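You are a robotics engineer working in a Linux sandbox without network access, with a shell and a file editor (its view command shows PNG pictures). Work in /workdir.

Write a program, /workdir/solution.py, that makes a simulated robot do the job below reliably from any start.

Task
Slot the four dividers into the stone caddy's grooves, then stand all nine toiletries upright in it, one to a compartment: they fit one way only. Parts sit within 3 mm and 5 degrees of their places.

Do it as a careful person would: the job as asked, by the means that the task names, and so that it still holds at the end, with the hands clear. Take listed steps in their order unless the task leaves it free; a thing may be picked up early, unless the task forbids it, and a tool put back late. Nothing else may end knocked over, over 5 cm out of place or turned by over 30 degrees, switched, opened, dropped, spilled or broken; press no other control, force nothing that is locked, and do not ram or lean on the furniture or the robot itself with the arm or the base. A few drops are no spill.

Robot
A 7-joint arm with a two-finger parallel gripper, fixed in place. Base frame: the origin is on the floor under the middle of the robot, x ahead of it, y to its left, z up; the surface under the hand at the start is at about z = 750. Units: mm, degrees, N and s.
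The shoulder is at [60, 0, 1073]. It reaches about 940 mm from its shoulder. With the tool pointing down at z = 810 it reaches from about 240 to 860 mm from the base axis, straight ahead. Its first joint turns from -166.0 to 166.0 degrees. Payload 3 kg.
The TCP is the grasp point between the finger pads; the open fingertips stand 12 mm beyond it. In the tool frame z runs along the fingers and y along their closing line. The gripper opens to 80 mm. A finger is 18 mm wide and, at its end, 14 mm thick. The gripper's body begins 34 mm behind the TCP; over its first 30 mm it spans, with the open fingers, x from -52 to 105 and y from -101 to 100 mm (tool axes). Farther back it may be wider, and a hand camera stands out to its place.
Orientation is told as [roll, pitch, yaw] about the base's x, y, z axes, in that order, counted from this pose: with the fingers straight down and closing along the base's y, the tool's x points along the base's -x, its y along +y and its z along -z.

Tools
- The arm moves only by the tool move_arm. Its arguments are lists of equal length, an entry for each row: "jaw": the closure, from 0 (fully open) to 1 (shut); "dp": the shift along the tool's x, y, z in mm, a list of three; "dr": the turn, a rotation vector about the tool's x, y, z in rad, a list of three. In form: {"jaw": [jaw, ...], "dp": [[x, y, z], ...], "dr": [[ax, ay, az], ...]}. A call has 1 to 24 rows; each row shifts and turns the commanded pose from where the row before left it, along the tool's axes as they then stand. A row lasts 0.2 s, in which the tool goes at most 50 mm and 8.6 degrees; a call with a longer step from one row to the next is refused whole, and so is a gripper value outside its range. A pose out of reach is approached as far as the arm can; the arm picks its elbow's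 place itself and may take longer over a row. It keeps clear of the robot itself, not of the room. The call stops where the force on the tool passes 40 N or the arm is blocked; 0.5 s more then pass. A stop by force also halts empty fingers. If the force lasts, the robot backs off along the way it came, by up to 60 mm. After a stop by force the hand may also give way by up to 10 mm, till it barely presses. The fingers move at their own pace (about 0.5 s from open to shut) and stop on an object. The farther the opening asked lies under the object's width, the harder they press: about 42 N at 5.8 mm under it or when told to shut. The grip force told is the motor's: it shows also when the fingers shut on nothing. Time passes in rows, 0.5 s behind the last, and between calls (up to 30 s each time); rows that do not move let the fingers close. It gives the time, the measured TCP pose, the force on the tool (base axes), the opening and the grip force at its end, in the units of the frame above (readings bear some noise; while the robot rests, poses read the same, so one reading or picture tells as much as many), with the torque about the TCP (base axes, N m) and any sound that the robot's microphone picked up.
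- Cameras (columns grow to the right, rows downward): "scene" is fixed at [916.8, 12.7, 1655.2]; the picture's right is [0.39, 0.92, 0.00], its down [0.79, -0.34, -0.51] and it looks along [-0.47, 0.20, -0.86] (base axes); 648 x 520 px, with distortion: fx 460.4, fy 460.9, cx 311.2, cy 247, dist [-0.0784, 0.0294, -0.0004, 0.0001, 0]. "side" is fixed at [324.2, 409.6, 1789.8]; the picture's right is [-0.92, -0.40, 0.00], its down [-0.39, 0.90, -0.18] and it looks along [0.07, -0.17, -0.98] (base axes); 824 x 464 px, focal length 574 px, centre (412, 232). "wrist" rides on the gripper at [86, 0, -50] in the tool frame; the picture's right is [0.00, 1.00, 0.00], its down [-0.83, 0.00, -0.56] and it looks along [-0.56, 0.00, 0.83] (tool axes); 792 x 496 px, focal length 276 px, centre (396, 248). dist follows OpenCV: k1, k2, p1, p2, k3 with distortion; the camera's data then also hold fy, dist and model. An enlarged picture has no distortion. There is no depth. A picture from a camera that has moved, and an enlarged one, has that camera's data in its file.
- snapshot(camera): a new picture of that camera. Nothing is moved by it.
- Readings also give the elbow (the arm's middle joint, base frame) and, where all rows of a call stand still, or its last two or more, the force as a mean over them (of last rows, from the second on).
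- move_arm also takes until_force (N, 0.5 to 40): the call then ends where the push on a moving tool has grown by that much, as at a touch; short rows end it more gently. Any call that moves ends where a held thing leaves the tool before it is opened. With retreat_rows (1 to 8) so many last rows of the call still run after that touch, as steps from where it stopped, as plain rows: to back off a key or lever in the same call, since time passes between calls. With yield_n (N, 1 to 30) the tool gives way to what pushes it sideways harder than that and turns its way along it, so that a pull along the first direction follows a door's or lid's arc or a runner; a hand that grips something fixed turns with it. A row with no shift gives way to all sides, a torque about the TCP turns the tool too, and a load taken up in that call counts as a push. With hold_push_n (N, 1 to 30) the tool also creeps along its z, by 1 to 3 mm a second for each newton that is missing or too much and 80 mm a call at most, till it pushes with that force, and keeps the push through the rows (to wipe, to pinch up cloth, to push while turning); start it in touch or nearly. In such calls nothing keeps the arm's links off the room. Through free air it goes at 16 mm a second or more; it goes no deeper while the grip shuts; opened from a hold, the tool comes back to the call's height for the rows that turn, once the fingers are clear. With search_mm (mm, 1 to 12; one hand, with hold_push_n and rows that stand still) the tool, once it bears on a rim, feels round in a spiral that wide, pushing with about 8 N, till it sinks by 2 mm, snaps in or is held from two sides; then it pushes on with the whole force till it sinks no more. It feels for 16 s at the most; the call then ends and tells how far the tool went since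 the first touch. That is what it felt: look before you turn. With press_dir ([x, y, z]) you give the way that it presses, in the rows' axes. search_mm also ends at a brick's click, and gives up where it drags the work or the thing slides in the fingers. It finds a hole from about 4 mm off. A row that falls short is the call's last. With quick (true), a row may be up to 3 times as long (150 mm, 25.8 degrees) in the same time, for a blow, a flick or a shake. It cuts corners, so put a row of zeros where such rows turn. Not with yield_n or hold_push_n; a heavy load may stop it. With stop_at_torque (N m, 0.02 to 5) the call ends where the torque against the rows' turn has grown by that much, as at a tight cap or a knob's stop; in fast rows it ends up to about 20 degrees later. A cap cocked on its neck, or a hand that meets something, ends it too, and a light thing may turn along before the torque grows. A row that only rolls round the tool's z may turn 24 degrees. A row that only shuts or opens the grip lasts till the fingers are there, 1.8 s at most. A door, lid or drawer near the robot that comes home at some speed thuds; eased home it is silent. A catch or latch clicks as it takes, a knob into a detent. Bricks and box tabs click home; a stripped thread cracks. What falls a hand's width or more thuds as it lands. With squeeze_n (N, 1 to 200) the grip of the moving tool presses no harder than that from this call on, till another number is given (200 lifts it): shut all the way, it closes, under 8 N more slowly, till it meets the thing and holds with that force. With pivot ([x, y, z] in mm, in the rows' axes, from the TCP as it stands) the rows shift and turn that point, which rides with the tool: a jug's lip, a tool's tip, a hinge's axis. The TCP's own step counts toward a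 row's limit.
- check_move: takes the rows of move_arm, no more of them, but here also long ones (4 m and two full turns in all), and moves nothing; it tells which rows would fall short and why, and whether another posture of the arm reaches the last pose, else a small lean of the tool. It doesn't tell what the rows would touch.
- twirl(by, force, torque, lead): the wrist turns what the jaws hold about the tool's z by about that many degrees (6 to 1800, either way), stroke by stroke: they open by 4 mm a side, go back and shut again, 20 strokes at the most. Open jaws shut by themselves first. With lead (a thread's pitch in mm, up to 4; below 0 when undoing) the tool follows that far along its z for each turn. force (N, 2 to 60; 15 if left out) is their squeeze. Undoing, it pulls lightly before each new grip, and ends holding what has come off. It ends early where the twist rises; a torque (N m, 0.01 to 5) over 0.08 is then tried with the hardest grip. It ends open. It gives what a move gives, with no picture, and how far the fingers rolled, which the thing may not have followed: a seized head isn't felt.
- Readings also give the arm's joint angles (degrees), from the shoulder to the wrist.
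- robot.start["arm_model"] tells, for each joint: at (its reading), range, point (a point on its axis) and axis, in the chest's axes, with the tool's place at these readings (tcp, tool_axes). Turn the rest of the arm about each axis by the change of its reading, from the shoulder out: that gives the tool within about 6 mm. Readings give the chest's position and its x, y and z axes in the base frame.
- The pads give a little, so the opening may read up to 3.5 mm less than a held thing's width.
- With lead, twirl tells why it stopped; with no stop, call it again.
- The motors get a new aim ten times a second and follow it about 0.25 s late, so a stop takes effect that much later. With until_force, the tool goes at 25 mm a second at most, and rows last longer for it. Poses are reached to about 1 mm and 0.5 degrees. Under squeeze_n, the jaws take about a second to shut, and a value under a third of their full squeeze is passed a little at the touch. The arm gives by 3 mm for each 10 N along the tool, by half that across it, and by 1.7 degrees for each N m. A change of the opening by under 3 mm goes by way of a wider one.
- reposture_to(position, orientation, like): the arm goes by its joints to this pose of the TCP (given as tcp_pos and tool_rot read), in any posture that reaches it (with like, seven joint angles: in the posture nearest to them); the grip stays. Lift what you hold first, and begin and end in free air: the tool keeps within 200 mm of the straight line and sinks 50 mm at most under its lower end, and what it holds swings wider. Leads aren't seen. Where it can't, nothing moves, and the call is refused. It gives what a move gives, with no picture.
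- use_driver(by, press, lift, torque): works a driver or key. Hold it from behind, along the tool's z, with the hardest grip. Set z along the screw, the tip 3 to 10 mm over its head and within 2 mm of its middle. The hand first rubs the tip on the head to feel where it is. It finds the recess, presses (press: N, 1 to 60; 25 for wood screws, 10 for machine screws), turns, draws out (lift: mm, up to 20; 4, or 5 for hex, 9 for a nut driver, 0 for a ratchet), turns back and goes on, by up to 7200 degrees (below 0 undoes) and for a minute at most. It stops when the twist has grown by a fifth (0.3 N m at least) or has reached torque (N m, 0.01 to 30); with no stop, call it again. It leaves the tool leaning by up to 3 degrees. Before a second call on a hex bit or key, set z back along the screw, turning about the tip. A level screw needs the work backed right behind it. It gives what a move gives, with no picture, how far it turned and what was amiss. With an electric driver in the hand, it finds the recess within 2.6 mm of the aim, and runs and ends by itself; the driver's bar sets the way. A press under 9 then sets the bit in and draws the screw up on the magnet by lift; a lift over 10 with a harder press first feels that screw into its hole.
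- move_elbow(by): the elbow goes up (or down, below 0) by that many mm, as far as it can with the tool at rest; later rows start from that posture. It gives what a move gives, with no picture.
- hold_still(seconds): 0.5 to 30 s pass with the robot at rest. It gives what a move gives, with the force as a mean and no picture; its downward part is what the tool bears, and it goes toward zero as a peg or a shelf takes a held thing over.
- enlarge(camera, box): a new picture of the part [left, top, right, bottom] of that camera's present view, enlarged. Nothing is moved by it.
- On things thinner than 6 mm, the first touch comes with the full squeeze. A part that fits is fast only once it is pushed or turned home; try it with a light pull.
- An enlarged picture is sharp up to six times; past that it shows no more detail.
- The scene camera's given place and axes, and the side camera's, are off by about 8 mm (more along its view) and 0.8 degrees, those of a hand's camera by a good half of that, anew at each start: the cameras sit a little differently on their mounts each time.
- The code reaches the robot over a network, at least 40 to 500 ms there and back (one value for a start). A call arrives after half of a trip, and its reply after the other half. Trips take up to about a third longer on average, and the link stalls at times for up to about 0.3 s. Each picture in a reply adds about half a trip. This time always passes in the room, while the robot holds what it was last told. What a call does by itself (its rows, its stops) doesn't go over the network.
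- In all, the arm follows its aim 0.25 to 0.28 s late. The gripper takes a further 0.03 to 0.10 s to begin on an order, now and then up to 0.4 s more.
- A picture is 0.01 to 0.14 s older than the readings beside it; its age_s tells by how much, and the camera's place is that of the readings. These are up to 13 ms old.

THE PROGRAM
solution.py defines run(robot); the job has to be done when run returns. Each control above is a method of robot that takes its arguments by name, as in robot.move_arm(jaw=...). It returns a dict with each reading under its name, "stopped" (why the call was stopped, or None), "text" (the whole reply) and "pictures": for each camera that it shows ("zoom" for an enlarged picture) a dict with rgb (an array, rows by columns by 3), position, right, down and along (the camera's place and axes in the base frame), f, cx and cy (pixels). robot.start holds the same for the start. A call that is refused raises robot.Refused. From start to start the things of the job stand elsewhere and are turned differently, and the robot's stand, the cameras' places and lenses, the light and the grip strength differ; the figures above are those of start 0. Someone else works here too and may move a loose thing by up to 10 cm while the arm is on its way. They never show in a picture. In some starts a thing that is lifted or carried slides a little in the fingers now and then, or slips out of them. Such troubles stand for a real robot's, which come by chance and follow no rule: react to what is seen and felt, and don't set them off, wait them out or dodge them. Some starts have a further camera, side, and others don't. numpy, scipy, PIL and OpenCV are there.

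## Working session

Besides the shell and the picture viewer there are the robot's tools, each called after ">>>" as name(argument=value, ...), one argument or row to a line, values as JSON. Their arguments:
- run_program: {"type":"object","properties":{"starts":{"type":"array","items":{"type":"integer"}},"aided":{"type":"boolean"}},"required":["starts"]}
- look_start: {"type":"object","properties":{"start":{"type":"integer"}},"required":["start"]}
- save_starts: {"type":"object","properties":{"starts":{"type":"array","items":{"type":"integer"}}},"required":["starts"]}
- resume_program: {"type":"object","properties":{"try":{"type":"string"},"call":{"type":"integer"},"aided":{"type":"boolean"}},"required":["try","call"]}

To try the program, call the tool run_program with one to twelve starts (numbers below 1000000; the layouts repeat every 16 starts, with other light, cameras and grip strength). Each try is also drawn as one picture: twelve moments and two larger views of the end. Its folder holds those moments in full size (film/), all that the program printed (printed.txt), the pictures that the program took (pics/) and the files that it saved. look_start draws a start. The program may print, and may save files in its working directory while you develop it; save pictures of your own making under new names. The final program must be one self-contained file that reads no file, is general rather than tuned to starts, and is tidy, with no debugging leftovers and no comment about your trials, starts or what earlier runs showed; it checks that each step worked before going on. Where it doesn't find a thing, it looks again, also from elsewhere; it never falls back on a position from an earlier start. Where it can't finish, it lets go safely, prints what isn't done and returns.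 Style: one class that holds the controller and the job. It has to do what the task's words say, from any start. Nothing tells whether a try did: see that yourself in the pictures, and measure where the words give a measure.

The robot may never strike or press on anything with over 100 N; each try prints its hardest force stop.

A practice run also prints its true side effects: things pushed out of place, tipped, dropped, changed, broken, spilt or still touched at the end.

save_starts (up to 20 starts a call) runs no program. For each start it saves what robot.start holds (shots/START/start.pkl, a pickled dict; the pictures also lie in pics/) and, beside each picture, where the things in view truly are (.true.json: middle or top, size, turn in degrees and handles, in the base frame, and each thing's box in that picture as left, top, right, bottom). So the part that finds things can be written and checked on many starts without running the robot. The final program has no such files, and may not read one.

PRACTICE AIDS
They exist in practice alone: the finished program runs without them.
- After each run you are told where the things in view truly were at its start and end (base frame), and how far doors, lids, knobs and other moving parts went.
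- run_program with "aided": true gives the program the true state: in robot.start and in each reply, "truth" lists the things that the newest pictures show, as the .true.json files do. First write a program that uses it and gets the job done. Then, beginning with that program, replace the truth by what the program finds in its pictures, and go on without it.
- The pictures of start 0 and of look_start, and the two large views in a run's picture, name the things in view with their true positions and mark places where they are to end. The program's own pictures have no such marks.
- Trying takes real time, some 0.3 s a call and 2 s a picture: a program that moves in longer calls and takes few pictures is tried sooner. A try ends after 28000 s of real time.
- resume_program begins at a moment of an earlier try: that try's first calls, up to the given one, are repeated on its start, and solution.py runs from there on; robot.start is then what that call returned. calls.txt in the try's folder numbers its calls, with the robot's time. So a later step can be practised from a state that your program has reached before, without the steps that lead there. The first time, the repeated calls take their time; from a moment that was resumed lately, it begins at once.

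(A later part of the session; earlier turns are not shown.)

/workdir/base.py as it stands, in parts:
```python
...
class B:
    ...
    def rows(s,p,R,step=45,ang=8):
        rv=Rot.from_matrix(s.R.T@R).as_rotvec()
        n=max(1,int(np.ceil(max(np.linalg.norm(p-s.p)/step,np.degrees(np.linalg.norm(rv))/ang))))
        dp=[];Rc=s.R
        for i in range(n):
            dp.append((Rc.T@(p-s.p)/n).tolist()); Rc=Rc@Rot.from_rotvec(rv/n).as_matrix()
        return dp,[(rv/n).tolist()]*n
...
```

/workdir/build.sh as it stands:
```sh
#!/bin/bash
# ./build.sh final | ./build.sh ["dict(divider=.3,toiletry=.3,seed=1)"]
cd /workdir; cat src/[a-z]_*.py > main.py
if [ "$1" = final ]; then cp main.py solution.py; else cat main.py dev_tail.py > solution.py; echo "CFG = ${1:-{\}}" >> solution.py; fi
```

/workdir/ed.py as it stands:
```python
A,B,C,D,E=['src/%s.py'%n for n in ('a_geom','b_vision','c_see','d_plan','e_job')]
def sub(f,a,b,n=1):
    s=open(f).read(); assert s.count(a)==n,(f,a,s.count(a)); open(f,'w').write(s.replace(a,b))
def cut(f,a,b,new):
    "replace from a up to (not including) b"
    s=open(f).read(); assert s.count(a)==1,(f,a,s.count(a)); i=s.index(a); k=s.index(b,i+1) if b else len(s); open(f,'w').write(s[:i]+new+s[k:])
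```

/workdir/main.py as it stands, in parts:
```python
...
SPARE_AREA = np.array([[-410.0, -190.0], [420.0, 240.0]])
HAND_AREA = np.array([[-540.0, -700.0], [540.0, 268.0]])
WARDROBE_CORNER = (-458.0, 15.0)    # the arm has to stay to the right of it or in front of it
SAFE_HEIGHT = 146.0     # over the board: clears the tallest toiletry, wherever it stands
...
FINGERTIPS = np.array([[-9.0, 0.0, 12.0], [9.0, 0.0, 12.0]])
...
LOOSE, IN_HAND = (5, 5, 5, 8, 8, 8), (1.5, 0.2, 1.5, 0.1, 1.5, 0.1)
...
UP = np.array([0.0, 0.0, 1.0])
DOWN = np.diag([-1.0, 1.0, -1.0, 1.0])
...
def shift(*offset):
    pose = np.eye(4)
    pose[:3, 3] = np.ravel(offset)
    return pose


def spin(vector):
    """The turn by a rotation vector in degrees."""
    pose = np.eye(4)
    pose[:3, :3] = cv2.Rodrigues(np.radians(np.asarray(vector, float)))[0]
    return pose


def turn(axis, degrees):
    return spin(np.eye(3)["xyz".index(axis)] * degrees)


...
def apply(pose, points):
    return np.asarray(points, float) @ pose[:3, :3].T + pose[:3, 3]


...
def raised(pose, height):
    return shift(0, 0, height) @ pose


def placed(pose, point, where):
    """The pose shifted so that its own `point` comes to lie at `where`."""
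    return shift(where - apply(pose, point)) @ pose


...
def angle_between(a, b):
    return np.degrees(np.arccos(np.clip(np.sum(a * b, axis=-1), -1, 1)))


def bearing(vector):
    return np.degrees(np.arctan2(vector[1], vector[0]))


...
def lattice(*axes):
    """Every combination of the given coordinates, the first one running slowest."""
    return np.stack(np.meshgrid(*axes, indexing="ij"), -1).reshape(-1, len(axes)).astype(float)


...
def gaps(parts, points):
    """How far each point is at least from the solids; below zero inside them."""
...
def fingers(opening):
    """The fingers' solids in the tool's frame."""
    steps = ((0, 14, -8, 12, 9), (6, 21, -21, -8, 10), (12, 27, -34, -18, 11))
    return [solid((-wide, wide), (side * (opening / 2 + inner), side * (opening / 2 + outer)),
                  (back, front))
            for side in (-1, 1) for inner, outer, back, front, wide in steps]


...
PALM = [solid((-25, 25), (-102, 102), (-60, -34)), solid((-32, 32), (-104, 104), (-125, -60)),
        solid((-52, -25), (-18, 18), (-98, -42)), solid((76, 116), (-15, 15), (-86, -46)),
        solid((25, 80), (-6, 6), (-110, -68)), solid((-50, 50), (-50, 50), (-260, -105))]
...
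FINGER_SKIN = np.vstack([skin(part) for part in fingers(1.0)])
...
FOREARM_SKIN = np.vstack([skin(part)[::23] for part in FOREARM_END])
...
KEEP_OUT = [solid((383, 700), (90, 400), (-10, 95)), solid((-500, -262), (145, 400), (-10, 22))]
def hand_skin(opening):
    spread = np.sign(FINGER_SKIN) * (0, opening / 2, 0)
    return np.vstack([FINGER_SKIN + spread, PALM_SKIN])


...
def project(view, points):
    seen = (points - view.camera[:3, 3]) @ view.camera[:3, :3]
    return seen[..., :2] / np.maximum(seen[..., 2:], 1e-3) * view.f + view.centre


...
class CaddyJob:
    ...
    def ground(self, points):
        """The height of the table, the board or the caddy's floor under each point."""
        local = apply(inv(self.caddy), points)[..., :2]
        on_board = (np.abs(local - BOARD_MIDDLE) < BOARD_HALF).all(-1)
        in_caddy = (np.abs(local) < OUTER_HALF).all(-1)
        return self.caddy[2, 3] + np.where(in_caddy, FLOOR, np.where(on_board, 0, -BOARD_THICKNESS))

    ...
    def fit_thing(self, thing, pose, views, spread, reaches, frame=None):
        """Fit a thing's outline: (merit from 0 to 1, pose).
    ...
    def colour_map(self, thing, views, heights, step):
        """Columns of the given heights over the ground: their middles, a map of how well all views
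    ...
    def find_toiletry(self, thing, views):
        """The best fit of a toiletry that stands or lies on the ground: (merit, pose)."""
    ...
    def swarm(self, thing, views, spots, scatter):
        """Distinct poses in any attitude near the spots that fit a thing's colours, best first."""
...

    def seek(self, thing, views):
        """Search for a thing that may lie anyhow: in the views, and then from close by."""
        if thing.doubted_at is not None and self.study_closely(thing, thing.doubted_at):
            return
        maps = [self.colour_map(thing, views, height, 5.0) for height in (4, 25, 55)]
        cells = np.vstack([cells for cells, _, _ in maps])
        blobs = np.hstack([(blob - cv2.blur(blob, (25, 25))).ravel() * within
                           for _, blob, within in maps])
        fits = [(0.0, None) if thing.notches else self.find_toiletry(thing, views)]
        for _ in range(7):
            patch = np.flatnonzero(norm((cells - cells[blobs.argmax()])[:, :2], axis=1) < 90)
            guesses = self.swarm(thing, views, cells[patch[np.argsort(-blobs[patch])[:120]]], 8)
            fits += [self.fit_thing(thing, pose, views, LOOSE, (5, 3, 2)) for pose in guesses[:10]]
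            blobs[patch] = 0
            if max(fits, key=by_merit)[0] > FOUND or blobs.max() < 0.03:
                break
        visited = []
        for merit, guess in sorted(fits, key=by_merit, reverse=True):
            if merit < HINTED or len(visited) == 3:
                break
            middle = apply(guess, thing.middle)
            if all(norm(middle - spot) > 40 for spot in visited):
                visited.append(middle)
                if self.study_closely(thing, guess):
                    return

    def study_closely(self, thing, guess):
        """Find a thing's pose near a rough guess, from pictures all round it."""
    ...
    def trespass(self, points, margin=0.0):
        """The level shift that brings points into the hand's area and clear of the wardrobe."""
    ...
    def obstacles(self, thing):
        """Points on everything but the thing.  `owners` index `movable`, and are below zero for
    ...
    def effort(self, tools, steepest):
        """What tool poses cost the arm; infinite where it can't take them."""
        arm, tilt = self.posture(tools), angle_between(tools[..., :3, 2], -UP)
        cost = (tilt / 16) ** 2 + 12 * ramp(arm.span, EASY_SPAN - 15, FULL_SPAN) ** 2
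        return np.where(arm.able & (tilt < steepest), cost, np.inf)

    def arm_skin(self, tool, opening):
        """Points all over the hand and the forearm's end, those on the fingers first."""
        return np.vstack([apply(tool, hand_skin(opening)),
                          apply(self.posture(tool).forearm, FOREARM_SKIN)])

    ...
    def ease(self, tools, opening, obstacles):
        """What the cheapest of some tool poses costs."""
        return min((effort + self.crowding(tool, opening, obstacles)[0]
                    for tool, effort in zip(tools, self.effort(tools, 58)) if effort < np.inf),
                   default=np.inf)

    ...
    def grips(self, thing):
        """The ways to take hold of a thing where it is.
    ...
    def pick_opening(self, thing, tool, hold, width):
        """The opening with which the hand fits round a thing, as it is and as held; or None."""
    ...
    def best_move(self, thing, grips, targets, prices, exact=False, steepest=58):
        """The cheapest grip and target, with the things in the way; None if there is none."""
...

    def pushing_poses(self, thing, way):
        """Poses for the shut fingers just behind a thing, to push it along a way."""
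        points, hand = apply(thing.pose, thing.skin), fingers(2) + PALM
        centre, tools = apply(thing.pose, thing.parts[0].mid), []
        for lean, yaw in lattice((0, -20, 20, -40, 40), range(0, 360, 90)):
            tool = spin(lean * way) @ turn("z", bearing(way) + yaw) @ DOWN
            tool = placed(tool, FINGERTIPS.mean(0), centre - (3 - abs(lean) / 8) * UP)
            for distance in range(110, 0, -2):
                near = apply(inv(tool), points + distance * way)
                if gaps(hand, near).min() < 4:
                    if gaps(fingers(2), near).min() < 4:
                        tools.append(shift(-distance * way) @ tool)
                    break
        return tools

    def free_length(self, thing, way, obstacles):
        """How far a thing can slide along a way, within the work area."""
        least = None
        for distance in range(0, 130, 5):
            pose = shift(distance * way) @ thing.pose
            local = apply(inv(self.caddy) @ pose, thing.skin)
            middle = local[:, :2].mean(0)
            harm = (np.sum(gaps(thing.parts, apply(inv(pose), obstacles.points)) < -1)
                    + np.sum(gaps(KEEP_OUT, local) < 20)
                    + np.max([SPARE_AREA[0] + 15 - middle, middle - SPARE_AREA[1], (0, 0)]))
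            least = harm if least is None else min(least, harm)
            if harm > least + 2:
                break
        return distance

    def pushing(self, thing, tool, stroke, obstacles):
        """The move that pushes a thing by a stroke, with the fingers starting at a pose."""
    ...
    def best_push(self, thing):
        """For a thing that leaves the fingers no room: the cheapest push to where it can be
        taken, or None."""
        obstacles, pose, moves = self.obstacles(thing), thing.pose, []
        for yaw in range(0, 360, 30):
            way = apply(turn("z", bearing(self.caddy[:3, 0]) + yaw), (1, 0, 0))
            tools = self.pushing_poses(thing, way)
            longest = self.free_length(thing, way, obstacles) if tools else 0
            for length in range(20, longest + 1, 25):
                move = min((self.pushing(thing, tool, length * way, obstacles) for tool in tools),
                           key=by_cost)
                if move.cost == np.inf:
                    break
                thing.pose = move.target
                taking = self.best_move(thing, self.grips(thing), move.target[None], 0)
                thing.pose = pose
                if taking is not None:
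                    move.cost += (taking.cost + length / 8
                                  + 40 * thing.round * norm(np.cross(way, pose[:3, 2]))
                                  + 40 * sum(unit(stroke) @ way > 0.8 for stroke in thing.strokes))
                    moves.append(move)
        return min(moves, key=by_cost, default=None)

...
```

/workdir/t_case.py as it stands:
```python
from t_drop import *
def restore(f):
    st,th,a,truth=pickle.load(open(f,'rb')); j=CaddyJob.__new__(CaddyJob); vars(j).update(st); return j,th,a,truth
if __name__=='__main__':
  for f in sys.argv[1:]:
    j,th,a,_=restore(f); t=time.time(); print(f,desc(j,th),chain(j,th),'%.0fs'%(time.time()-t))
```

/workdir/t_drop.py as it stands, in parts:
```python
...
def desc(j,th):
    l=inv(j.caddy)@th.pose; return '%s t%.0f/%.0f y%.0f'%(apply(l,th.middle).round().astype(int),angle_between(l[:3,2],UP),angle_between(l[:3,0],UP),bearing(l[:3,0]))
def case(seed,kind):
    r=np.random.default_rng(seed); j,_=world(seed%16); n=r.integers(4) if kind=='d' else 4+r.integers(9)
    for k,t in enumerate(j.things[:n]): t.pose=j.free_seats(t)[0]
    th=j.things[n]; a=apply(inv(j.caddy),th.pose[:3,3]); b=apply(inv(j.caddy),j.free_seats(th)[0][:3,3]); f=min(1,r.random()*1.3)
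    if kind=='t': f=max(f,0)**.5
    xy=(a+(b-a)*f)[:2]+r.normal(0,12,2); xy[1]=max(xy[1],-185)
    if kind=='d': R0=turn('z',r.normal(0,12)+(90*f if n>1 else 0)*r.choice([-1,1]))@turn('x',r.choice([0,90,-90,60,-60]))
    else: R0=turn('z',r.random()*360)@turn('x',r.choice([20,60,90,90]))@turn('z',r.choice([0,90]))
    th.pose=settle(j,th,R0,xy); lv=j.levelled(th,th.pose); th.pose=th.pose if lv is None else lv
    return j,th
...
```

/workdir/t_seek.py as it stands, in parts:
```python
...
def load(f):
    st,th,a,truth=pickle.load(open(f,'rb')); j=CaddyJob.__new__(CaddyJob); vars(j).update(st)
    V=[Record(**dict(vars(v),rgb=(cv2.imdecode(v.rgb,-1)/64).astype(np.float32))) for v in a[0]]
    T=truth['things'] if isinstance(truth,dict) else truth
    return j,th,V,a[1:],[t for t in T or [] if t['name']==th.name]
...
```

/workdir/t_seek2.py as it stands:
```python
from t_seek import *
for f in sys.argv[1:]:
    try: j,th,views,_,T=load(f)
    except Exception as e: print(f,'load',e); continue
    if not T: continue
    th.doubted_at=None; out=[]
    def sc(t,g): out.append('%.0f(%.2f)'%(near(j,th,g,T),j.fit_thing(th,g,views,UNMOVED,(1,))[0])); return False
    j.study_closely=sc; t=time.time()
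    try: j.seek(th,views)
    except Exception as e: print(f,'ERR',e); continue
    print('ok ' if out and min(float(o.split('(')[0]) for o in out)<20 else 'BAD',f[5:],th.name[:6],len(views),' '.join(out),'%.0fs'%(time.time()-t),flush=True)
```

View /workdir/v/m.png

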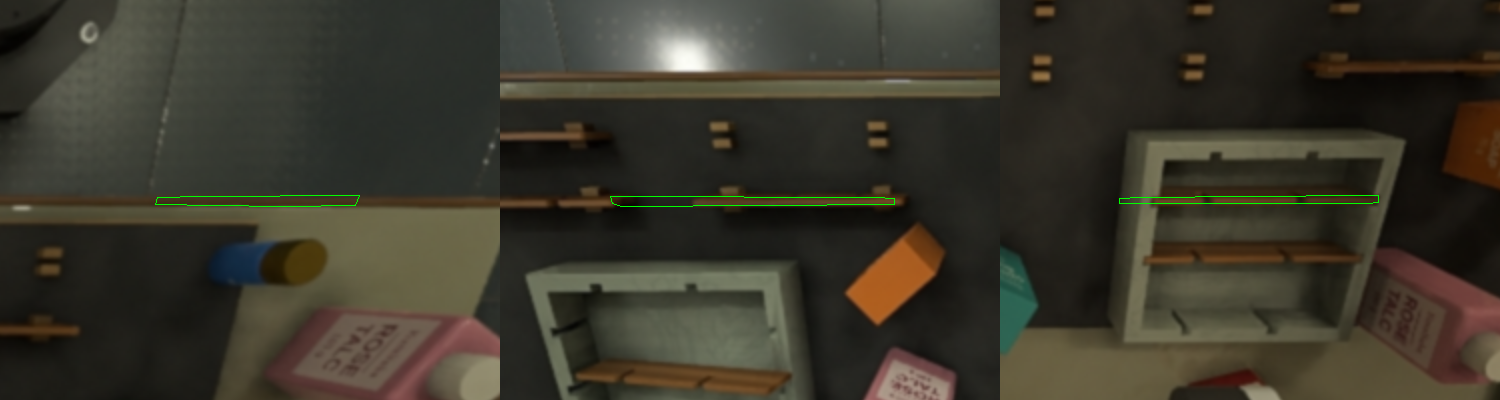

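```bash
cd /workdir; python3 - <<'E'
from ed import *
cut(C,'    def seek(self, thing, views):','        visited = []','''    def coloured_spots(self, thing, views):
        """Sets of places where the views show a thing's colour: the best of all, and then patch by
        patch, since the furniture may be of that colour too."""
        maps = [self.colour_map(thing, views, height, 5.0) for height in (4, 25, 55)]
        cells = np.vstack([cells for cells, _, _ in maps])
        blobs = np.hstack([(blob - cv2.blur(blob, (25, 25))).ravel() * within
                           for _, blob, within in maps])
        yield cells[np.argsort(-blobs)[:250]]
        for _ in range(6):
            patch = np.flatnonzero(norm((cells - cells[blobs.argmax()])[:, :2], axis=1) < 90)
            if blobs.max() > 0.03:
                yield cells[patch[np.argsort(-blobs[patch])[:120]]]
            blobs[patch] = 0

    def seek(self, thing, views):
        """Search for a thing that may lie anyhow: in the views, and then from close by."""
        if thing.doubted_at is not None and self.study_closely(thing, thing.doubted_at):
            return
        fits = [] if thing.notches else [self.find_toiletry(thing, views)]
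        for spots in self.coloured_spots(thing, views):
            fits += [self.fit_thing(thing, pose, views, LOOSE, (5, 3, 2))
                     for pose in self.swarm(thing, views, spots, 8)[:12]]
            if max(fits, key=by_merit)[0] > 0.7:
                break
''')
sub(C,'len(visited) == 3','len(visited) == 4')
E
./build.sh final; export OMP_NUM_THREADS=1;  (python3 t_seek2.py runs/018*/seek_*.pkl runs/021*/seek_*.pkl > /tmp/s1.txt 2>&1 &); python3 t_seek2.py runs/022*/seek_*.pkl $(ls runs/025*/seek_*.pkl | grep -v 125 | grep -v -E "127/seek_3") > /tmp/s2.txt 2>&1; while pgrep -f t_seek2 >/dev/null; do sleep 3; done; cat /tmp/s1.txt /tmp/s2.txt | grep -c '^ok'; cat /tmp/s1.txt /tmp/s2.txt | grep -v -E '^ok +[^ ]+ .{6} [0-9] 1?[0-9]\(' | cut -c1-150
```

```text
126
ok  018_start65/seek_207.pkl short  3 84(0.79) 3(0.15) 53(0.47) 24(0.44) 4s
BAD 021_start84/seek_297.pkl hair o 6 24(0.32) 20s
BAD 021_start84/seek_339.pkl hair o 3 21(0.50) 12s
BAD 021_start84/seek_345.pkl hair o 6 23(0.28) 18s
BAD 021_start84/seek_363.pkl hair o 6 23(0.31) 18s
BAD 021_start84/seek_369.pkl hair o 9 32(0.34) 25s
ok  025_start117/seek_295.pkl short  3 132(0.74) 155(0.70) 1(0.60) 132(0.48) 8s
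ok  025_start121/seek_478.pkl short  3 26(0.49) 69(0.28) 55(0.28) 15(0.25) 8s
BAD 025_start126/seek_860.pkl rose w 3 20(0.35) 82(0.34) 62(0.31) 46(0.23) 12s
ok  025_start126/seek_892.pkl rose w 6 78(0.39) 5(0.42) 49(0.18) 18s
```

```bash
cd /workdir; export OMP_NUM_THREADS=1; cat > /tmp/a.py <<'E'
import sys; sys.path.insert(0,'/workdir')
from t_case import *
import collections
j,th,a,_=restore('runs/025_start116/plan_714.pkl'); print(desc(j,th), 'axis',(inv(j.caddy)@th.pose)[:3,2], 'shoulder',apply(inv(j.caddy),j.shoulder))
g=j.grips(th); ob=j.obstacles(th); C=collections.Counter(); rows=[]
for t,h,w,c in zip(g.tools,g.holds,g.widths,g.costs):
    if not np.isfinite(c): C['effort']+=1; continue
    o=j.pick_opening(th,t,h,w)
    if o is None: C['open']+=1; continue
    P=j.arm_skin(t,o); L=apply(inv(j.caddy),P); hs=(P[:,2]-j.ground(P)).min(); n=len(FOREARM_SKIN)
    if hs<2.5: C['ground']+=1; continue
    rows.append((norm(j.trespass(P)),norm(j.trespass(P[:-n])),w,angle_between(t[:3,2],-UP),t[:3,2]@j.caddy[:3,:3],L[:,0].min(),L[L[:,1]>15,0].min(initial=0),gaps(KEEP_OUT,L).min()))
print(C); rows.sort(key=lambda r:r[0])
for r in rows[:8]: print(*[np.round(x,1) for x in r])
for yaw in range(0,360,30):
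    way=apply(turn('z',bearing(j.caddy[:3,0])+yaw),(1,0,0)); T=j.pushing_poses(th,way)
    print(yaw,len(T),j.free_length(th,way,ob),[ (int(min(999,j.effort(t[None],58)[0])),int(norm(j.trespass(j.arm_skin(t,2))))) for t in T])
E
python3 /tmp/a.py
```

```text
[-422   26    4] t90/90 y139 axis [-0.7 -0.8 -0. ] shoulder [-266.7 -602.8  314.8]
Counter({'open': 466, 'effort': 427, 'ground': 204})
13.5 13.5 43.0 50.0 [-0.5 -0.6 -0.6] -471.5 -471.5 3.0
13.5 13.5 43.0 50.0 [-0.5 -0.6 -0.6] -471.5 -471.5 -2.0
13.5 13.5 43.0 50.0 [-0.5 -0.6 -0.6] -471.5 -471.5 -3.3
14.6 14.6 43.0 53.0 [-0.5 -0.6 -0.6] -472.6 -472.6 -0.5
14.6 14.6 43.0 53.0 [-0.5 -0.6 -0.6] -472.6 -472.6 -0.5
18.1 18.1 43.0 50.0 [-0.5 -0.6 -0.6] -476.1 -476.1 3.0
18.1 18.1 43.0 50.0 [-0.5 -0.6 -0.6] -476.1 -476.1 1.9
18.1 18.1 43.0 50.0 [-0.5 -0.6 -0.6] -476.1 -476.1 1.9
0 20 125 [(0, 118), (0, 112), (0, 54), (0, 112), (1, 123), (1, 129), (1, 123), (1, 129), (999, 118), (1, 114), (1, 54), (1, 114), (999, 121), (999, 126), (999, 121), (999, 126), (999, 114), (999, 112), (999, 90), (999, 112)]
30 20 105 [(0, 95), (0, 89), (0, 95), (0, 91), (1, 128), (1, 142), (1, 128), (1, 142), (999, 79), (999, 51), (999, 79), (999, 78), (15, 199), (15, 204), (15, 199), (15, 204), (999, 61), (999, 25), (999, 61), (999, 63)]
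60 20 60 [(0, 86), (0, 22), (0, 86), (999, 98), (1, 132), (1, 124), (1, 132), (999, 124), (1, 54), (1, 12), (1, 55), (1, 64), (6, 200), (6, 203), (6, 200), (999, 203), (999, 20), (999, 0), (999, 20), (999, 8)]
90 20 55 [(0, 58), (0, 4), (0, 58), (0, 11), (1, 99), (1, 94), (1, 99), (999, 94), (1, 28), (1, 0), (999, 28), (1, 0), (6, 168), (6, 168), (6, 168), (999, 168), (6, 0), (6, 0), (999, 0), (6, 0)]
120 20 5 [(0, 3), (0, 12), (0, 5), (0, 12), (1, 6), (1, 46), (1, 32), (999, 46), (1, 7), (1, 5), (999, 7), (1, 5), (6, 60), (6, 76), (6, 60), (999, 76), (6, 0), (6, 0), (999, 0), (6, 0)]
150 20 5 [(0, 0), (0, 24), (999, 31), (0, 24), (1, 0), (1, 34), (1, 48), (1, 36), (1, 14), (1, 6), (999, 17), (1, 6), (999, 0), (999, 35), (999, 57), (999, 35), (6, 0), (6, 0), (999, 7), (6, 0)]
180 20 5 [(0, 0), (0, 4), (0, 22), (0, 4), (999, 0), (999, 4), (999, 22), (999, 4), (1, 32), (1, 25), (1, 32), (1, 25), (999, 0), (999, 2), (999, 8), (999, 2), (999, 31), (999, 24), (999, 31), (999, 24)]
210 20 5 [(0, 10), (999, 14), (0, 21), (0, 14), (1, 0), (999, 0), (1, 0), (1, 0), (1, 68), (1, 63), (1, 68), (1, 63), (999, 0), (999, 0), (999, 0), (999, 0), (999, 111), (999, 106), (999, 111), (999, 106)]
240 20 5 [(0, 46), (999, 50), (0, 46), (0, 50), (1, 20), (1, 15), (1, 20), (1, 15), (1, 98), (999, 93), (1, 98), (1, 93), (999, 0), (6, 0), (6, 0), (6, 0), (999, 162), (999, 157), (999, 162), (999, 157)]
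270 20 125 [(0, 74), (0, 74), (0, 74), (0, 74), (1, 35), (1, 44), (1, 35), (1, 24), (1, 99), (999, 100), (1, 99), (1, 100), (999, 3), (6, 6), (6, 3), (6, 0), (6, 168), (999, 168), (6, 168), (6, 168)]
300 20 125 [(0, 81), (0, 84), (0, 81), (0, 70), (999, 58), (1, 66), (1, 58), (1, 49), (1, 121), (1, 123), (1, 121), (1, 123), (999, 31), (6, 35), (6, 31), (6, 24), (6, 171), (999, 179), (6, 165), (6, 178)]
330 20 125 [(999, 94), (0, 97), (0, 54), (0, 97), (999, 83), (1, 85), (1, 75), (1, 85), (1, 113), (1, 126), (1, 70), (1, 126), (999, 73), (999, 76), (17, 32), (999, 76), (6, 127), (999, 146), (6, 72), (6, 146)]
```

```bash
cd /workdir; python3 - <<'E'
import pickle,cv2,numpy as np
R=[]
with open('runs/025_start116/rec.pkl','rb') as f:
    while True:
        try:R.append(pickle.load(f))
        except Exception:break
ims=[cv2.imdecode(list(R[n][2]['pictures'].values())[0]['rgb'],1)[...,::-1] for n in range(558,575) if R[n][2].get('pictures') and R[n][0]!='move_arm']
print(len(ims),[i.shape for i in ims])
ims=[cv2.resize(i,(792,496)) for i in ims]
s=cv2.imdecode(R[0][2]['pictures']['scene']['rgb'],1)[...,::-1]
cv2.imwrite('v/m.png',np.vstack([np.hstack([ims[1],ims[3]]),np.hstack([ims[5],cv2.resize(s,(792,496))])]))
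E
```

```text
7 [(496, 792, 3), (496, 792, 3), (496, 792, 3), (496, 792, 3), (496, 792, 3), (496, 792, 3), (496, 792, 3)]
```

View /workdir/v/m.png

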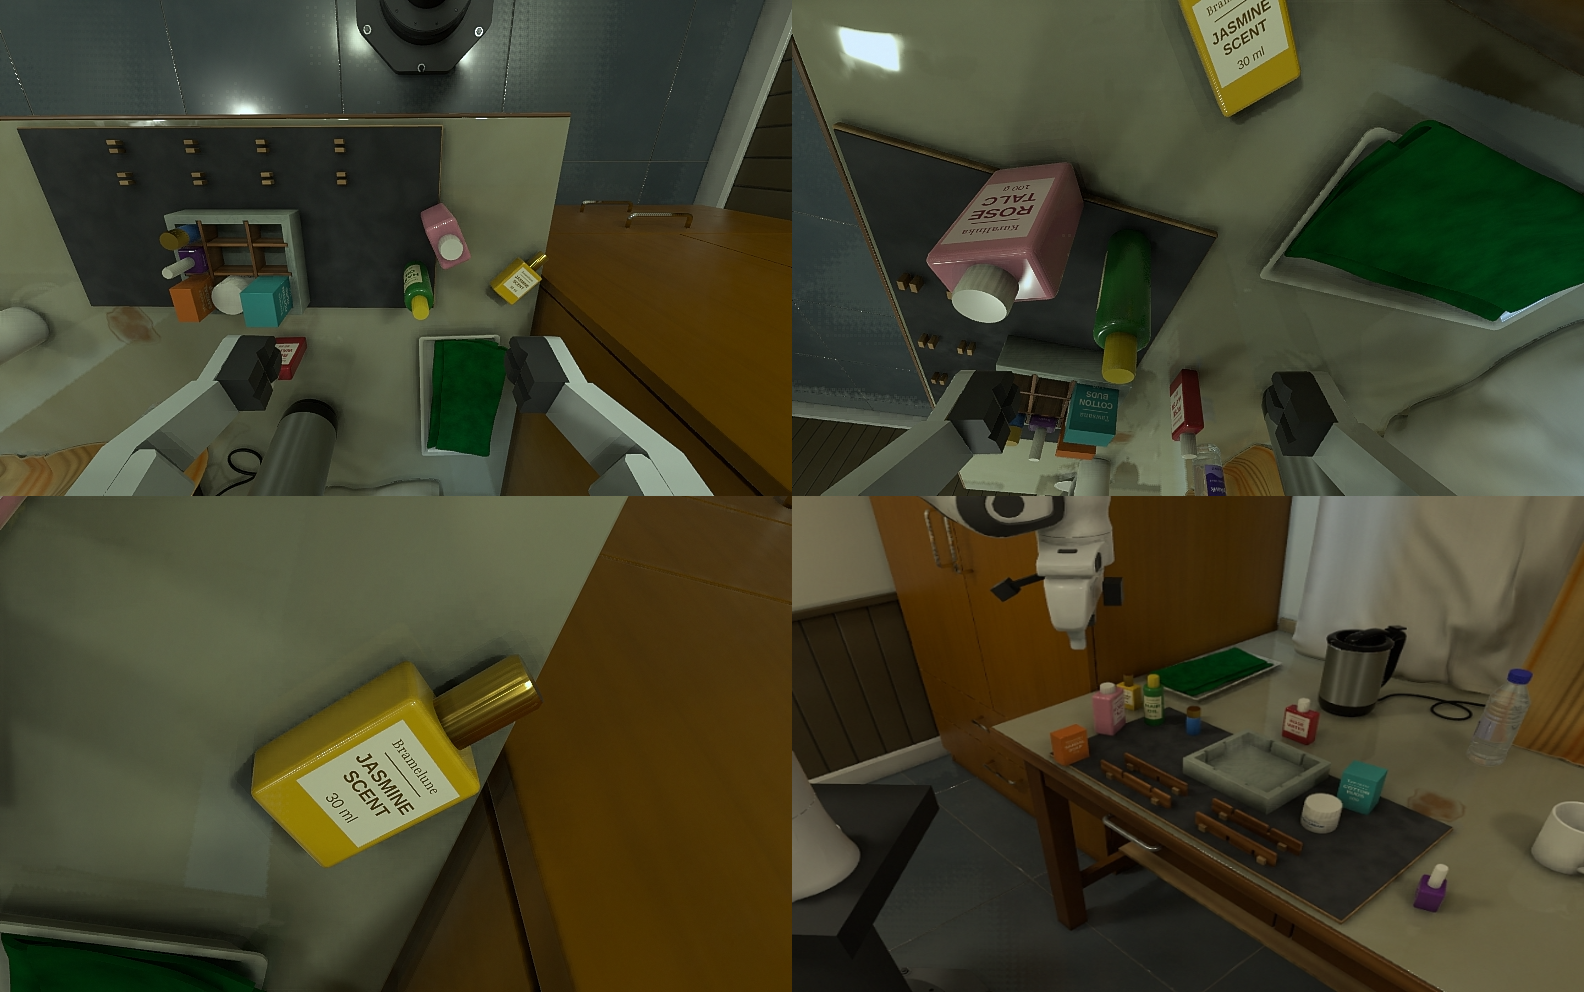

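```bash
cd /workdir; export OMP_NUM_THREADS=1; cat > /tmp/a.py <<'E'
import sys; sys.path.insert(0,'/workdir')
from t_seek import *
ims=[]
for f,ks in (('runs/025_start116/seek_566.pkl',(1,)),('runs/025_start116/close_574.pkl',(2,)),('runs/025_start127/seek_235.pkl',(1,7))):
    j,th,views,_,T=load(f)
    for k in ks:
        v=views[k]; im=np.ascontiguousarray((v.rgb*1.6).clip(0,255).astype(np.uint8)[...,::-1]); print(apply(inv(j.caddy),v.camera[:3,3]))
        for (u,w),c in (((-458,15),(0,255,0)),((-470,35),(0,0,255)),((-510,35),(255,100,0))):
            P=apply(j.caddy,[(u,w,z) for z in range(-9,400,10)]); P=P[(P-v.camera[:3,3])@v.camera[:3,2]>20]
            cv2.polylines(im,[project(v,P).astype(np.int32)],False,c,1)
        ims.append(cv2.resize(im,(792,496)))
cv2.imwrite('v/m.png',np.vstack([np.hstack(ims[:2]),np.hstack(ims[2:])]))
E
python3 /tmp/a.py
```

```text
[-233.1 -156.4  398.3]
[-363.6 -107.5  202. ]
[-230.9 -162.   395.5]
[-232.1  -93.   264.7]
```

View /workdir/v/m.png

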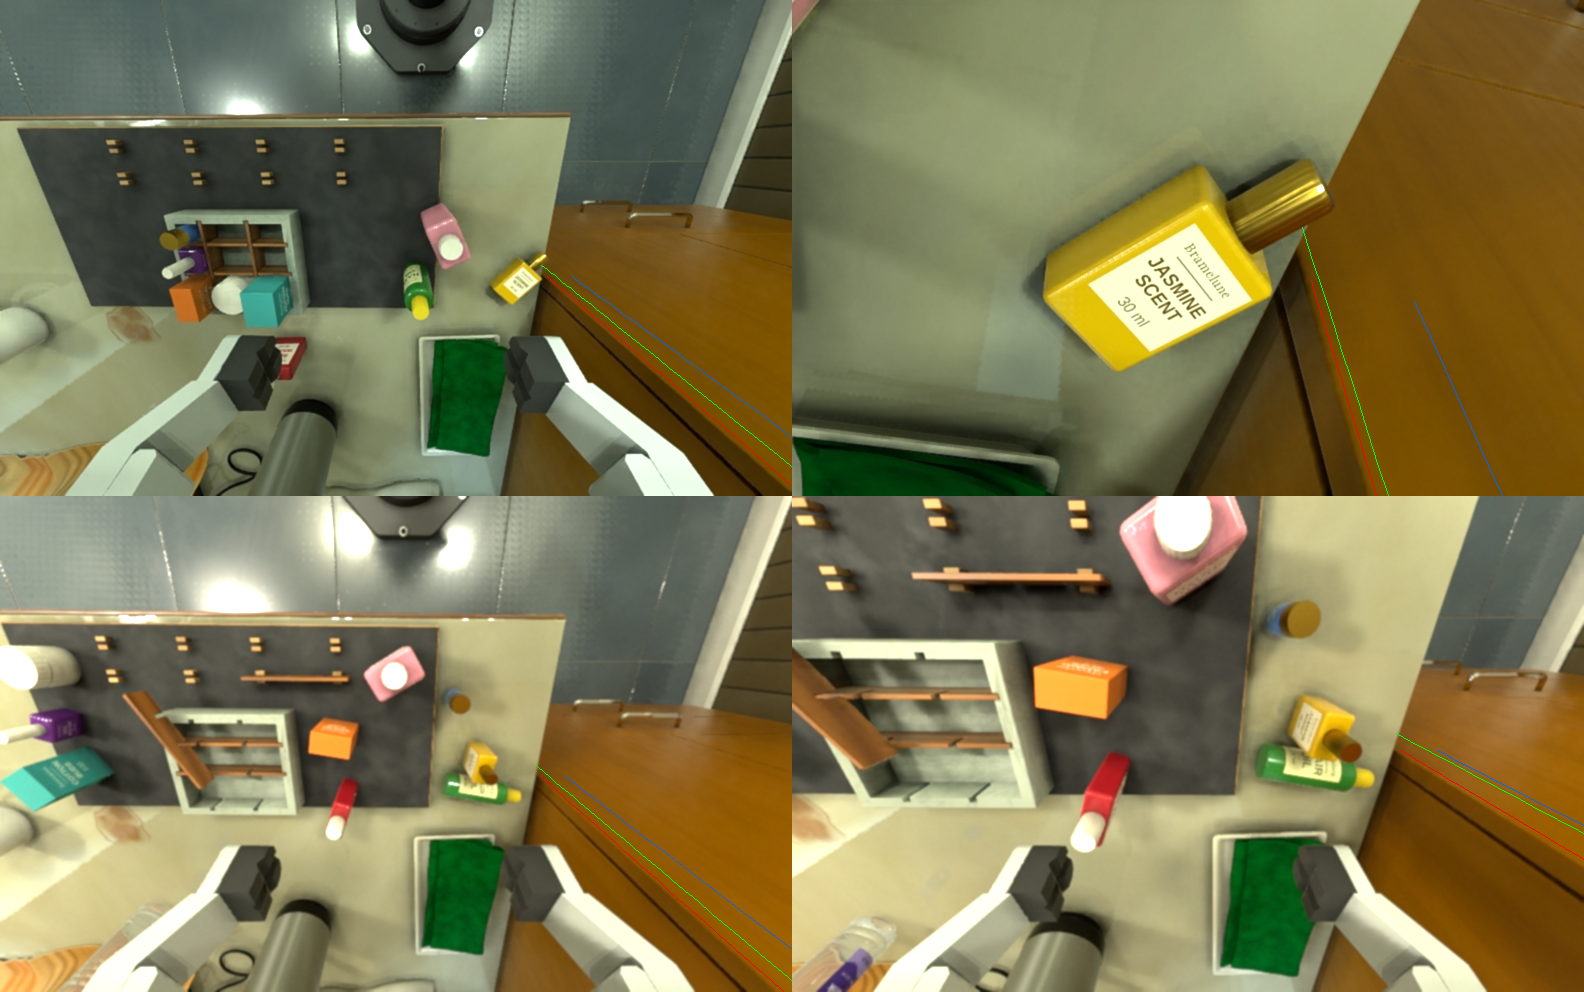

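```bash
cd /workdir; python3 - <<'E'
from ed import *
sub(A,'WARDROBE_CORNER = (-458.0, 15.0)','WARDROBE_CORNER = (-461.0, 22.0)')
sub(A,'HAND_AREA = np.array([[-540.0, -700.0]','HAND_AREA = np.array([[-620.0, -700.0]')
sub('t_drop.py',"r.normal(0,12,2); xy[1]=max(xy[1],-185)","r.normal(0,float(os.environ.get('SC',12)),2); xy[1]=np.clip(xy[1],-185,240); xy[0]=max(xy[0],-430)")
sub('t_drop.py',"import sys\n","import sys,os\n")
E
./build.sh final; export OMP_NUM_THREADS=1; python3 t_case.py runs/025_start116/plan_714.pkl; (SC=70 timeout 500 python3 t_drop.py d "range(100,180)" > /tmp/d0.txt &) ; SC=70 timeout 500 python3 t_drop.py t "range(100,220)" > /tmp/t0.txt; sleep 5; grep -E "BAD|bad" /tmp/d0.txt /tmp/t0.txt | cut -c1-200; tail -n1 /tmp/d0.txt /tmp/t0.txt
```

```text
runs/025_start116/plan_714.pkl [-422   26    4] t90/90 y139 (False, ['NOWAY [-422   26    4] t90/90 y139']) 10s
/tmp/d0.txt:110 BAD short [124 -66   2] t90/90 y44 lay lay lay lay lay lay lay lay lay lay lay lay lay lay lay lay 96s
/tmp/t0.txt:157 BAD cold  [-11 169  16] t90/93 y120 NOWAY [-11 169  16] t90/93 y120 3s
/tmp/t0.txt:170 BAD talc  [-39 180  20] t90/0 y-68 NOWAY [-39 180  20] t90/0 y-68 3s
==> /tmp/d0.txt <==
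124 OK  short [ -38 -103   31] t96/67 y107 end up soap:up talc:up seat 58s

==> /tmp/t0.txt <==
170 BAD talc  [-39 180  20] t90/0 y-68 NOWAY [-39 180  20] t90/0 y-68 3s
```

```bash
cd /workdir; cat /tmp/d0.txt /tmp/t0.txt | cut -c1-150; python3 - <<'E'
from ed import *
cut(D,'    def pushing_poses(self, thing, way):','    def free_length','''    def pushing_poses(self, thing, way, obstacles):
        """The easiest poses for the shut fingers just behind a thing, to push it along a way."""
        points, hand = apply(thing.pose, thing.skin), fingers(2) + PALM
        centre, options = apply(thing.pose, thing.parts[0].mid), []
        for yaw, pitch, roll in lattice(range(0, 360, 30), *[(0, -20, 20, -40, 40)] * 2):
            tool = turn("z", bearing(way) + yaw) @ spin((roll, pitch, 0)) @ DOWN
            tool = placed(tool, FINGERTIPS.mean(0), centre - (3 - np.hypot(pitch, roll) / 8) * UP)
            distances = np.arange(110, 0, -2)
            near = apply(inv(tool), points + distances[:, None, None] * way).reshape(-1, 3)
            touching = gaps(fingers(2), near).reshape(len(distances), -1).min(1) < 4
            tool = shift(-distances[touching.argmax()] * way) @ tool
            if touching.any() and gaps(hand, apply(inv(tool), points)).min() > 1.9:
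                options.append((self.ease(tool[None], 2, obstacles) + 3 * bool(yaw % 90), tool))
        return [tool for cost, tool in sorted(options, key=by_merit)[:16] if cost < np.inf]

''')
sub(D,'''            tools = self.pushing_poses(thing, way)
            longest = self.free_length(thing, way, obstacles) if tools else 0
            for length in range(20, longest + 1, 25):
''','''            longest = self.free_length(thing, way, obstacles)
            tools = self.pushing_poses(thing, way, obstacles) if longest >= 20 else []
            for length in range(20, longest + 1, 25) if tools else ():
''')
E
./build.sh final; export OMP_NUM_THREADS=1; python3 t_case.py runs/025_start116/plan_714.pkl; SC=70 python3 t_drop.py t "[157,170]" v
```

```text
100 OK  short [62 11 42] t90/90 y58 lay end up nail:up seat 23s
106 OK  short [ 128 -167   12] t88/82 y16 lay cold:up end end up seat 44s
110 BAD short [124 -66   2] t90/90 y44 lay lay lay lay lay lay lay lay lay lay lay lay lay lay lay lay 96s
112 OK  long  [-34 -18  32] t95/104 y-26 cott:up end up lip :up seat 24s
121 OK  long  [  77 -136   21] t124/93 y16 shor:up end up hair:up seat 22s
124 OK  short [ -38 -103   31] t96/67 y107 end up soap:up talc:up seat 58s
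106 OK  nail  [233  29  19] t90/90 y117 hair:up scen:up scen:up lay lay up seat 20s
126 OK  soap  [ 11 201  26] t0/90 y44 rose:up talc:up hair:up up seat 5s
137 OK  nail  [112  26  15] t90/0 y-147 DRAG [ 0. 95.  0.] lay up seat 19s
154 OK  soap  [ 45 -76  75] t180/90 y-123 talc:up lay lay up seat 34s
157 BAD cold  [-11 169  16] t90/93 y120 NOWAY [-11 169  16] t90/93 y120 3s
170 BAD talc  [-39 180  20] t90/0 y-68 NOWAY [-39 180  20] t90/0 y-68 3s
runs/025_start116/plan_714.pkl [-422   26    4] t90/90 y139 (False, ['NOWAY [-422   26    4] t90/90 y139']) 38s
157 BAD cold  [-11 169  16] t90/93 y120 NOWAY [-11 169  16] t90/93 y120 49s
170 BAD talc  [-39 180  20] t90/0 y-68 NOWAY [-39 180  20] t90/0 y-68 74s
bad 2 of 2
```

```bash
cd /workdir; export OMP_NUM_THREADS=1; cat > /tmp/a.py <<'E'
import sys; sys.path.insert(0,'/workdir')
from t_case import *
def diag(j,th):
  ob=j.obstacles(th); pose=th.pose; print(desc(j,th),'shoulder',apply(inv(j.caddy),j.shoulder))
  g=j.grips(th); m=j.best_move(th,g,th.pose[None],0); print(' take',m and (m.cost,[b.name for b in m.blockers]), 'finite',np.isfinite(g.costs).sum())
  for yaw in range(0,360,30):
    way=apply(turn('z',bearing(j.caddy[:3,0])+yaw),(1,0,0)); L=j.free_length(th,way,ob)
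    if L<20: continue
    T=j.pushing_poses(th,way,ob); out=[]
    for l in range(20,L+1,25) if T else ():
        m=min((j.pushing(th,t,l*way,ob) for t in T),key=by_cost); th.pose=m.target; tk=j.best_move(th,j.grips(th),m.target[None],0); th.pose=pose
        out.append((l,round(min(m.cost,9999)),tk and round(tk.cost)))
    print('  ',yaw,L,len(T),out)
if __name__=='__main__':
  j,th,a,_=restore('runs/025_start116/plan_714.pkl'); diag(j,th)
  os.environ['SC']='70'
  for s in (157,170): diag(*case(s,'t'))
E
python3 /tmp/a.py
```

```text
[-422   26    4] t90/90 y139 shoulder [-266.7 -602.8  314.8]
 take None finite 983
   0 125 0 []
   30 105 0 []
   60 60 9 [(20, 2, None), (45, 2, None)]
   90 55 16 [(20, 0, None), (45, 2, None)]
   270 125 0 []
   300 125 0 []
   330 125 0 []
[-11 169  16] t90/93 y120 shoulder [-167.1 -702.   314. ]
 take None finite 20
   0 125 0 []
   30 125 5 [(20, 9999, None), (45, 9999, None), (70, 9999, None), (95, 9999, None), (120, 9999, None)]
   60 85 3 [(20, 6, None), (45, 9999, None), (70, 9999, None)]
   90 75 6 [(20, 7, None), (45, 9999, None), (70, 9999, None)]
   120 85 2 [(20, 9999, None), (45, 9999, None), (70, 9999, None)]
   150 125 0 []
   180 125 0 []
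   210 125 0 []
   240 75 0 []
   270 65 0 []
   300 75 0 []
   330 120 0 []
[-39 180  20] t90/0 y-68 shoulder [-217.4 -752.3  314. ]
 take None finite 0
   0 125 0 []
   30 125 0 []
   60 75 0 []
   90 65 0 []
   120 75 0 []
   150 125 0 []
   180 125 0 []
   210 125 0 []
   240 85 0 []
   270 75 0 []
   300 85 0 []
   330 125 0 []
```

```bash
cd /workdir; export OMP_NUM_THREADS=1; cat > /tmp/b.py <<'E'
import sys; sys.path.insert(0,'/workdir')
from t_case import *
j,thing,a,_=restore('runs/025_start116/plan_714.pkl'); ob=j.obstacles(thing)
for wy in (270,300,330):
    way=apply(turn('z',bearing(j.caddy[:3,0])+wy),(1,0,0)); rows=[]
    points, hand = apply(thing.pose, thing.skin), fingers(2) + PALM
    centre = apply(thing.pose, thing.parts[0].mid)
    for yaw, pitch, roll in lattice(range(0, 360, 30), *[(0, -20, 20, -40, 40)] * 2):
            tool = turn("z", bearing(way) + yaw) @ spin((roll, pitch, 0)) @ DOWN
            tool = placed(tool, FINGERTIPS.mean(0), centre - (3 - np.hypot(pitch, roll) / 8) * UP)
            distances = np.arange(110, 0, -2)
            near = apply(inv(tool), points + distances[:, None, None] * way).reshape(-1, 3)
            touching = gaps(fingers(2), near).reshape(len(distances), -1).min(1) < 4
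            tool = shift(-distances[touching.argmax()] * way) @ tool
            P=j.arm_skin(tool,2); L=apply(inv(j.caddy),P); h=P[:,2]-j.ground(P)
            rows.append((norm(j.trespass(P)),yaw,pitch,roll,j.effort(tool[None],58)[0],h.min(),h[:len(FINGER_SKIN)].min(),gaps(KEEP_OUT,L).min(),gaps(hand,apply(inv(tool),points)).min(),*apply(inv(j.caddy),tool[:3,3])))
    rows=np.array(sorted(rows)); print(wy); print(rows[np.isfinite(rows[:,4])][:9])
E
python3 /tmp/b.py
```

```text
270
[[   0.    30.    40.   -40.    12.5  -33.     2.2  -14.8    2.9 -403.3   91.5   14.2]
 [   0.    60.    40.   -40.    12.5  -33.     2.2  -15.8    2.8 -403.3   94.7   14.2]
 [   0.    60.    40.   -20.     7.8    0.     4.6  -14.4    2.5 -404.5   93.6   14.7]
 [   0.   120.    40.    20.     7.8    0.     4.6    7.7    3.3 -404.5   94.6   14.7]
 [   0.   120.    40.    40.    12.5  -33.     2.2   16.2    0.9 -403.3   93.5   14.2]
 [   0.   150.    20.    40.     7.8  -24.2    2.6   15.6    2.8 -404.5   91.6   14.7]
 [   0.   150.    40.    40.    12.5  -33.     2.2   -4.7    3.9 -403.3   96.7   14.2]
 [   0.   210.   -40.    40.    12.5  -33.     2.2  -14.8    2.9 -403.3   91.5   14.2]
 [   0.   210.   -20.    40.     7.8  -24.2    2.6  -15.3    3.9 -404.5   90.6   14.7]]
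300
[[   0.    30.    40.   -40.    12.5  -33.     2.2  -15.8    3.7 -427.3   80.3   14.2]
 [   0.   210.   -40.    20.     7.8  -21.4    4.6  -14.6    3.6 -429.5   78.9   14.7]
 [   0.   210.   -40.    40.    12.5  -33.     2.2  -15.9    3.7 -427.3   80.3   14.2]
 [   0.   210.   -20.    40.     7.9  -24.2    2.6  -15.6    2.7 -425.9   75.4   14.7]
 [   0.   240.   -40.     0.     6.3  -15.6    8.8    2.7    3.9 -438.3   93.3   14.8]
 [   0.   240.   -40.    20.     7.8  -21.4    4.6  -15.3    4.  -430.4   83.2   14.7]
 [   2.   270.   -40.   -40.    12.5  -33.     2.2  -16.   -12.7 -445.3  106.2   14.2]
 [   2.   240.   -40.   -20.     7.8  -21.4    4.6   16.1  -12.1 -443.4   98.1   14.7]
 [   6.8    0.    40.   -40.    12.5  -33.     2.2  -13.1  -10.6 -433.3   85.5   14.2]]
330
[[   0.   180.   -20.    40.     7.8  -24.2    2.6  -15.3    2.6 -438.8   59.7   14.7]
 [   2.3  210.   -40.    20.     7.8  -21.4    4.6  -14.6    3.  -447.    63.9   14.7]
 [   3.3  180.   -40.    40.    12.5  -33.     2.2  -15.9   -2.5 -446.6   63.7   14.2]
 [   4.8  180.   -40.    20.     7.8  -21.4    4.6   -5.3    0.5 -446.1   59.6   14.7]
 [   7.4  210.   -40.     0.     6.3  -15.6    8.8    2.7    2.8 -453.8   64.1   14.8]
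 [  15.6  180.   -40.     0.     6.3  -15.6    8.8   17.9    3.9 -453.1   59.2   14.8]
 [  16.3    0.    40.   -40.    12.5  -33.     2.2  -14.8   -8.  -446.6   63.7   14.2]
 [  24.8  210.   -40.   -20.     7.8  -21.4    4.6   22.5   -5.4 -469.5   69.3   14.7]
 [  28.8  180.   -20.    20.     3.1    4.9    4.9   -6.1    2.4 -442.1   57.6   14.7]]
```

```bash
cd /workdir; python3 - <<'E'
from ed import *
cut(D,'    def pushing_poses(self, thing, way, obstacles):','    def free_length','''    def pushing_poses(self, thing, way, obstacles):
        """The easiest poses for the shut fingers just behind a thing, to push it along a way."""
        points, centre = apply(thing.pose, thing.skin), apply(thing.pose, thing.parts[0].mid)
        distances, options = np.arange(110, 0, -2), []
        for yaw, pitch, roll in lattice(range(0, 360, 30), *[(0, -20, 20, -40, 40)] * 2):
            tool = placed(turn("z", bearing(way) + yaw) @ spin((roll, pitch, 0)) @ DOWN,
                          FINGERTIPS.mean(0), centre - 3 * UP)
            hand = apply(shift(-50 * way) @ tool, hand_skin(2))
            lift = max(4 - (hand[:, 2] - self.ground(hand)).min(), 0)
            if lift > 10:
                continue
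            near = apply(inv(raised(tool, lift)), points + distances[:, None, None] * way)
            touching = gaps(fingers(2), near.reshape(-1, 3)).reshape(len(near), -1).min(1) < 4
            if touching.any() and gaps(PALM, near[touching.argmax()]).min() > 4:
                tool = shift(lift * UP - distances[touching.argmax()] * way) @ tool
                cost = self.ease(tool[None], 2, obstacles) + 3 * bool(yaw % 90) + lift / 3
                options.append((cost, tool))
        return [tool for cost, tool in sorted(options, key=by_merit)[:16] if cost < np.inf]

''')
E
./build.sh final; export OMP_NUM_THREADS=1; sed -i 's/^  for s in (157,170).*//' /tmp/a.py; time python3 /tmp/a.py;  python3 t_case.py runs/025_start116/plan_714.pkl
```

```text
[-422   26    4] t90/90 y139 shoulder [-266.7 -602.8  314.8]
 take None finite 983
   0 125 0 []
   30 105 0 []
   60 60 8 [(20, 2, None), (45, 2, None)]
   90 55 16 [(20, 0, None), (45, 2, None)]
   270 125 1 [(20, 8, None), (45, 8, None), (70, 8, None), (95, 8, 4), (120, 8, 0)]
   300 125 0 []
   330 125 0 []
runs/025_start116/plan_714.pkl [-422   26    4] t90/90 y139 (True, ['DRAG', '[   0. -120.    0.]', 'up', 'rose:up', 'seat']) 36s
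real	0m19.298s
user	0m18.790s
sys	0m0.480s
```

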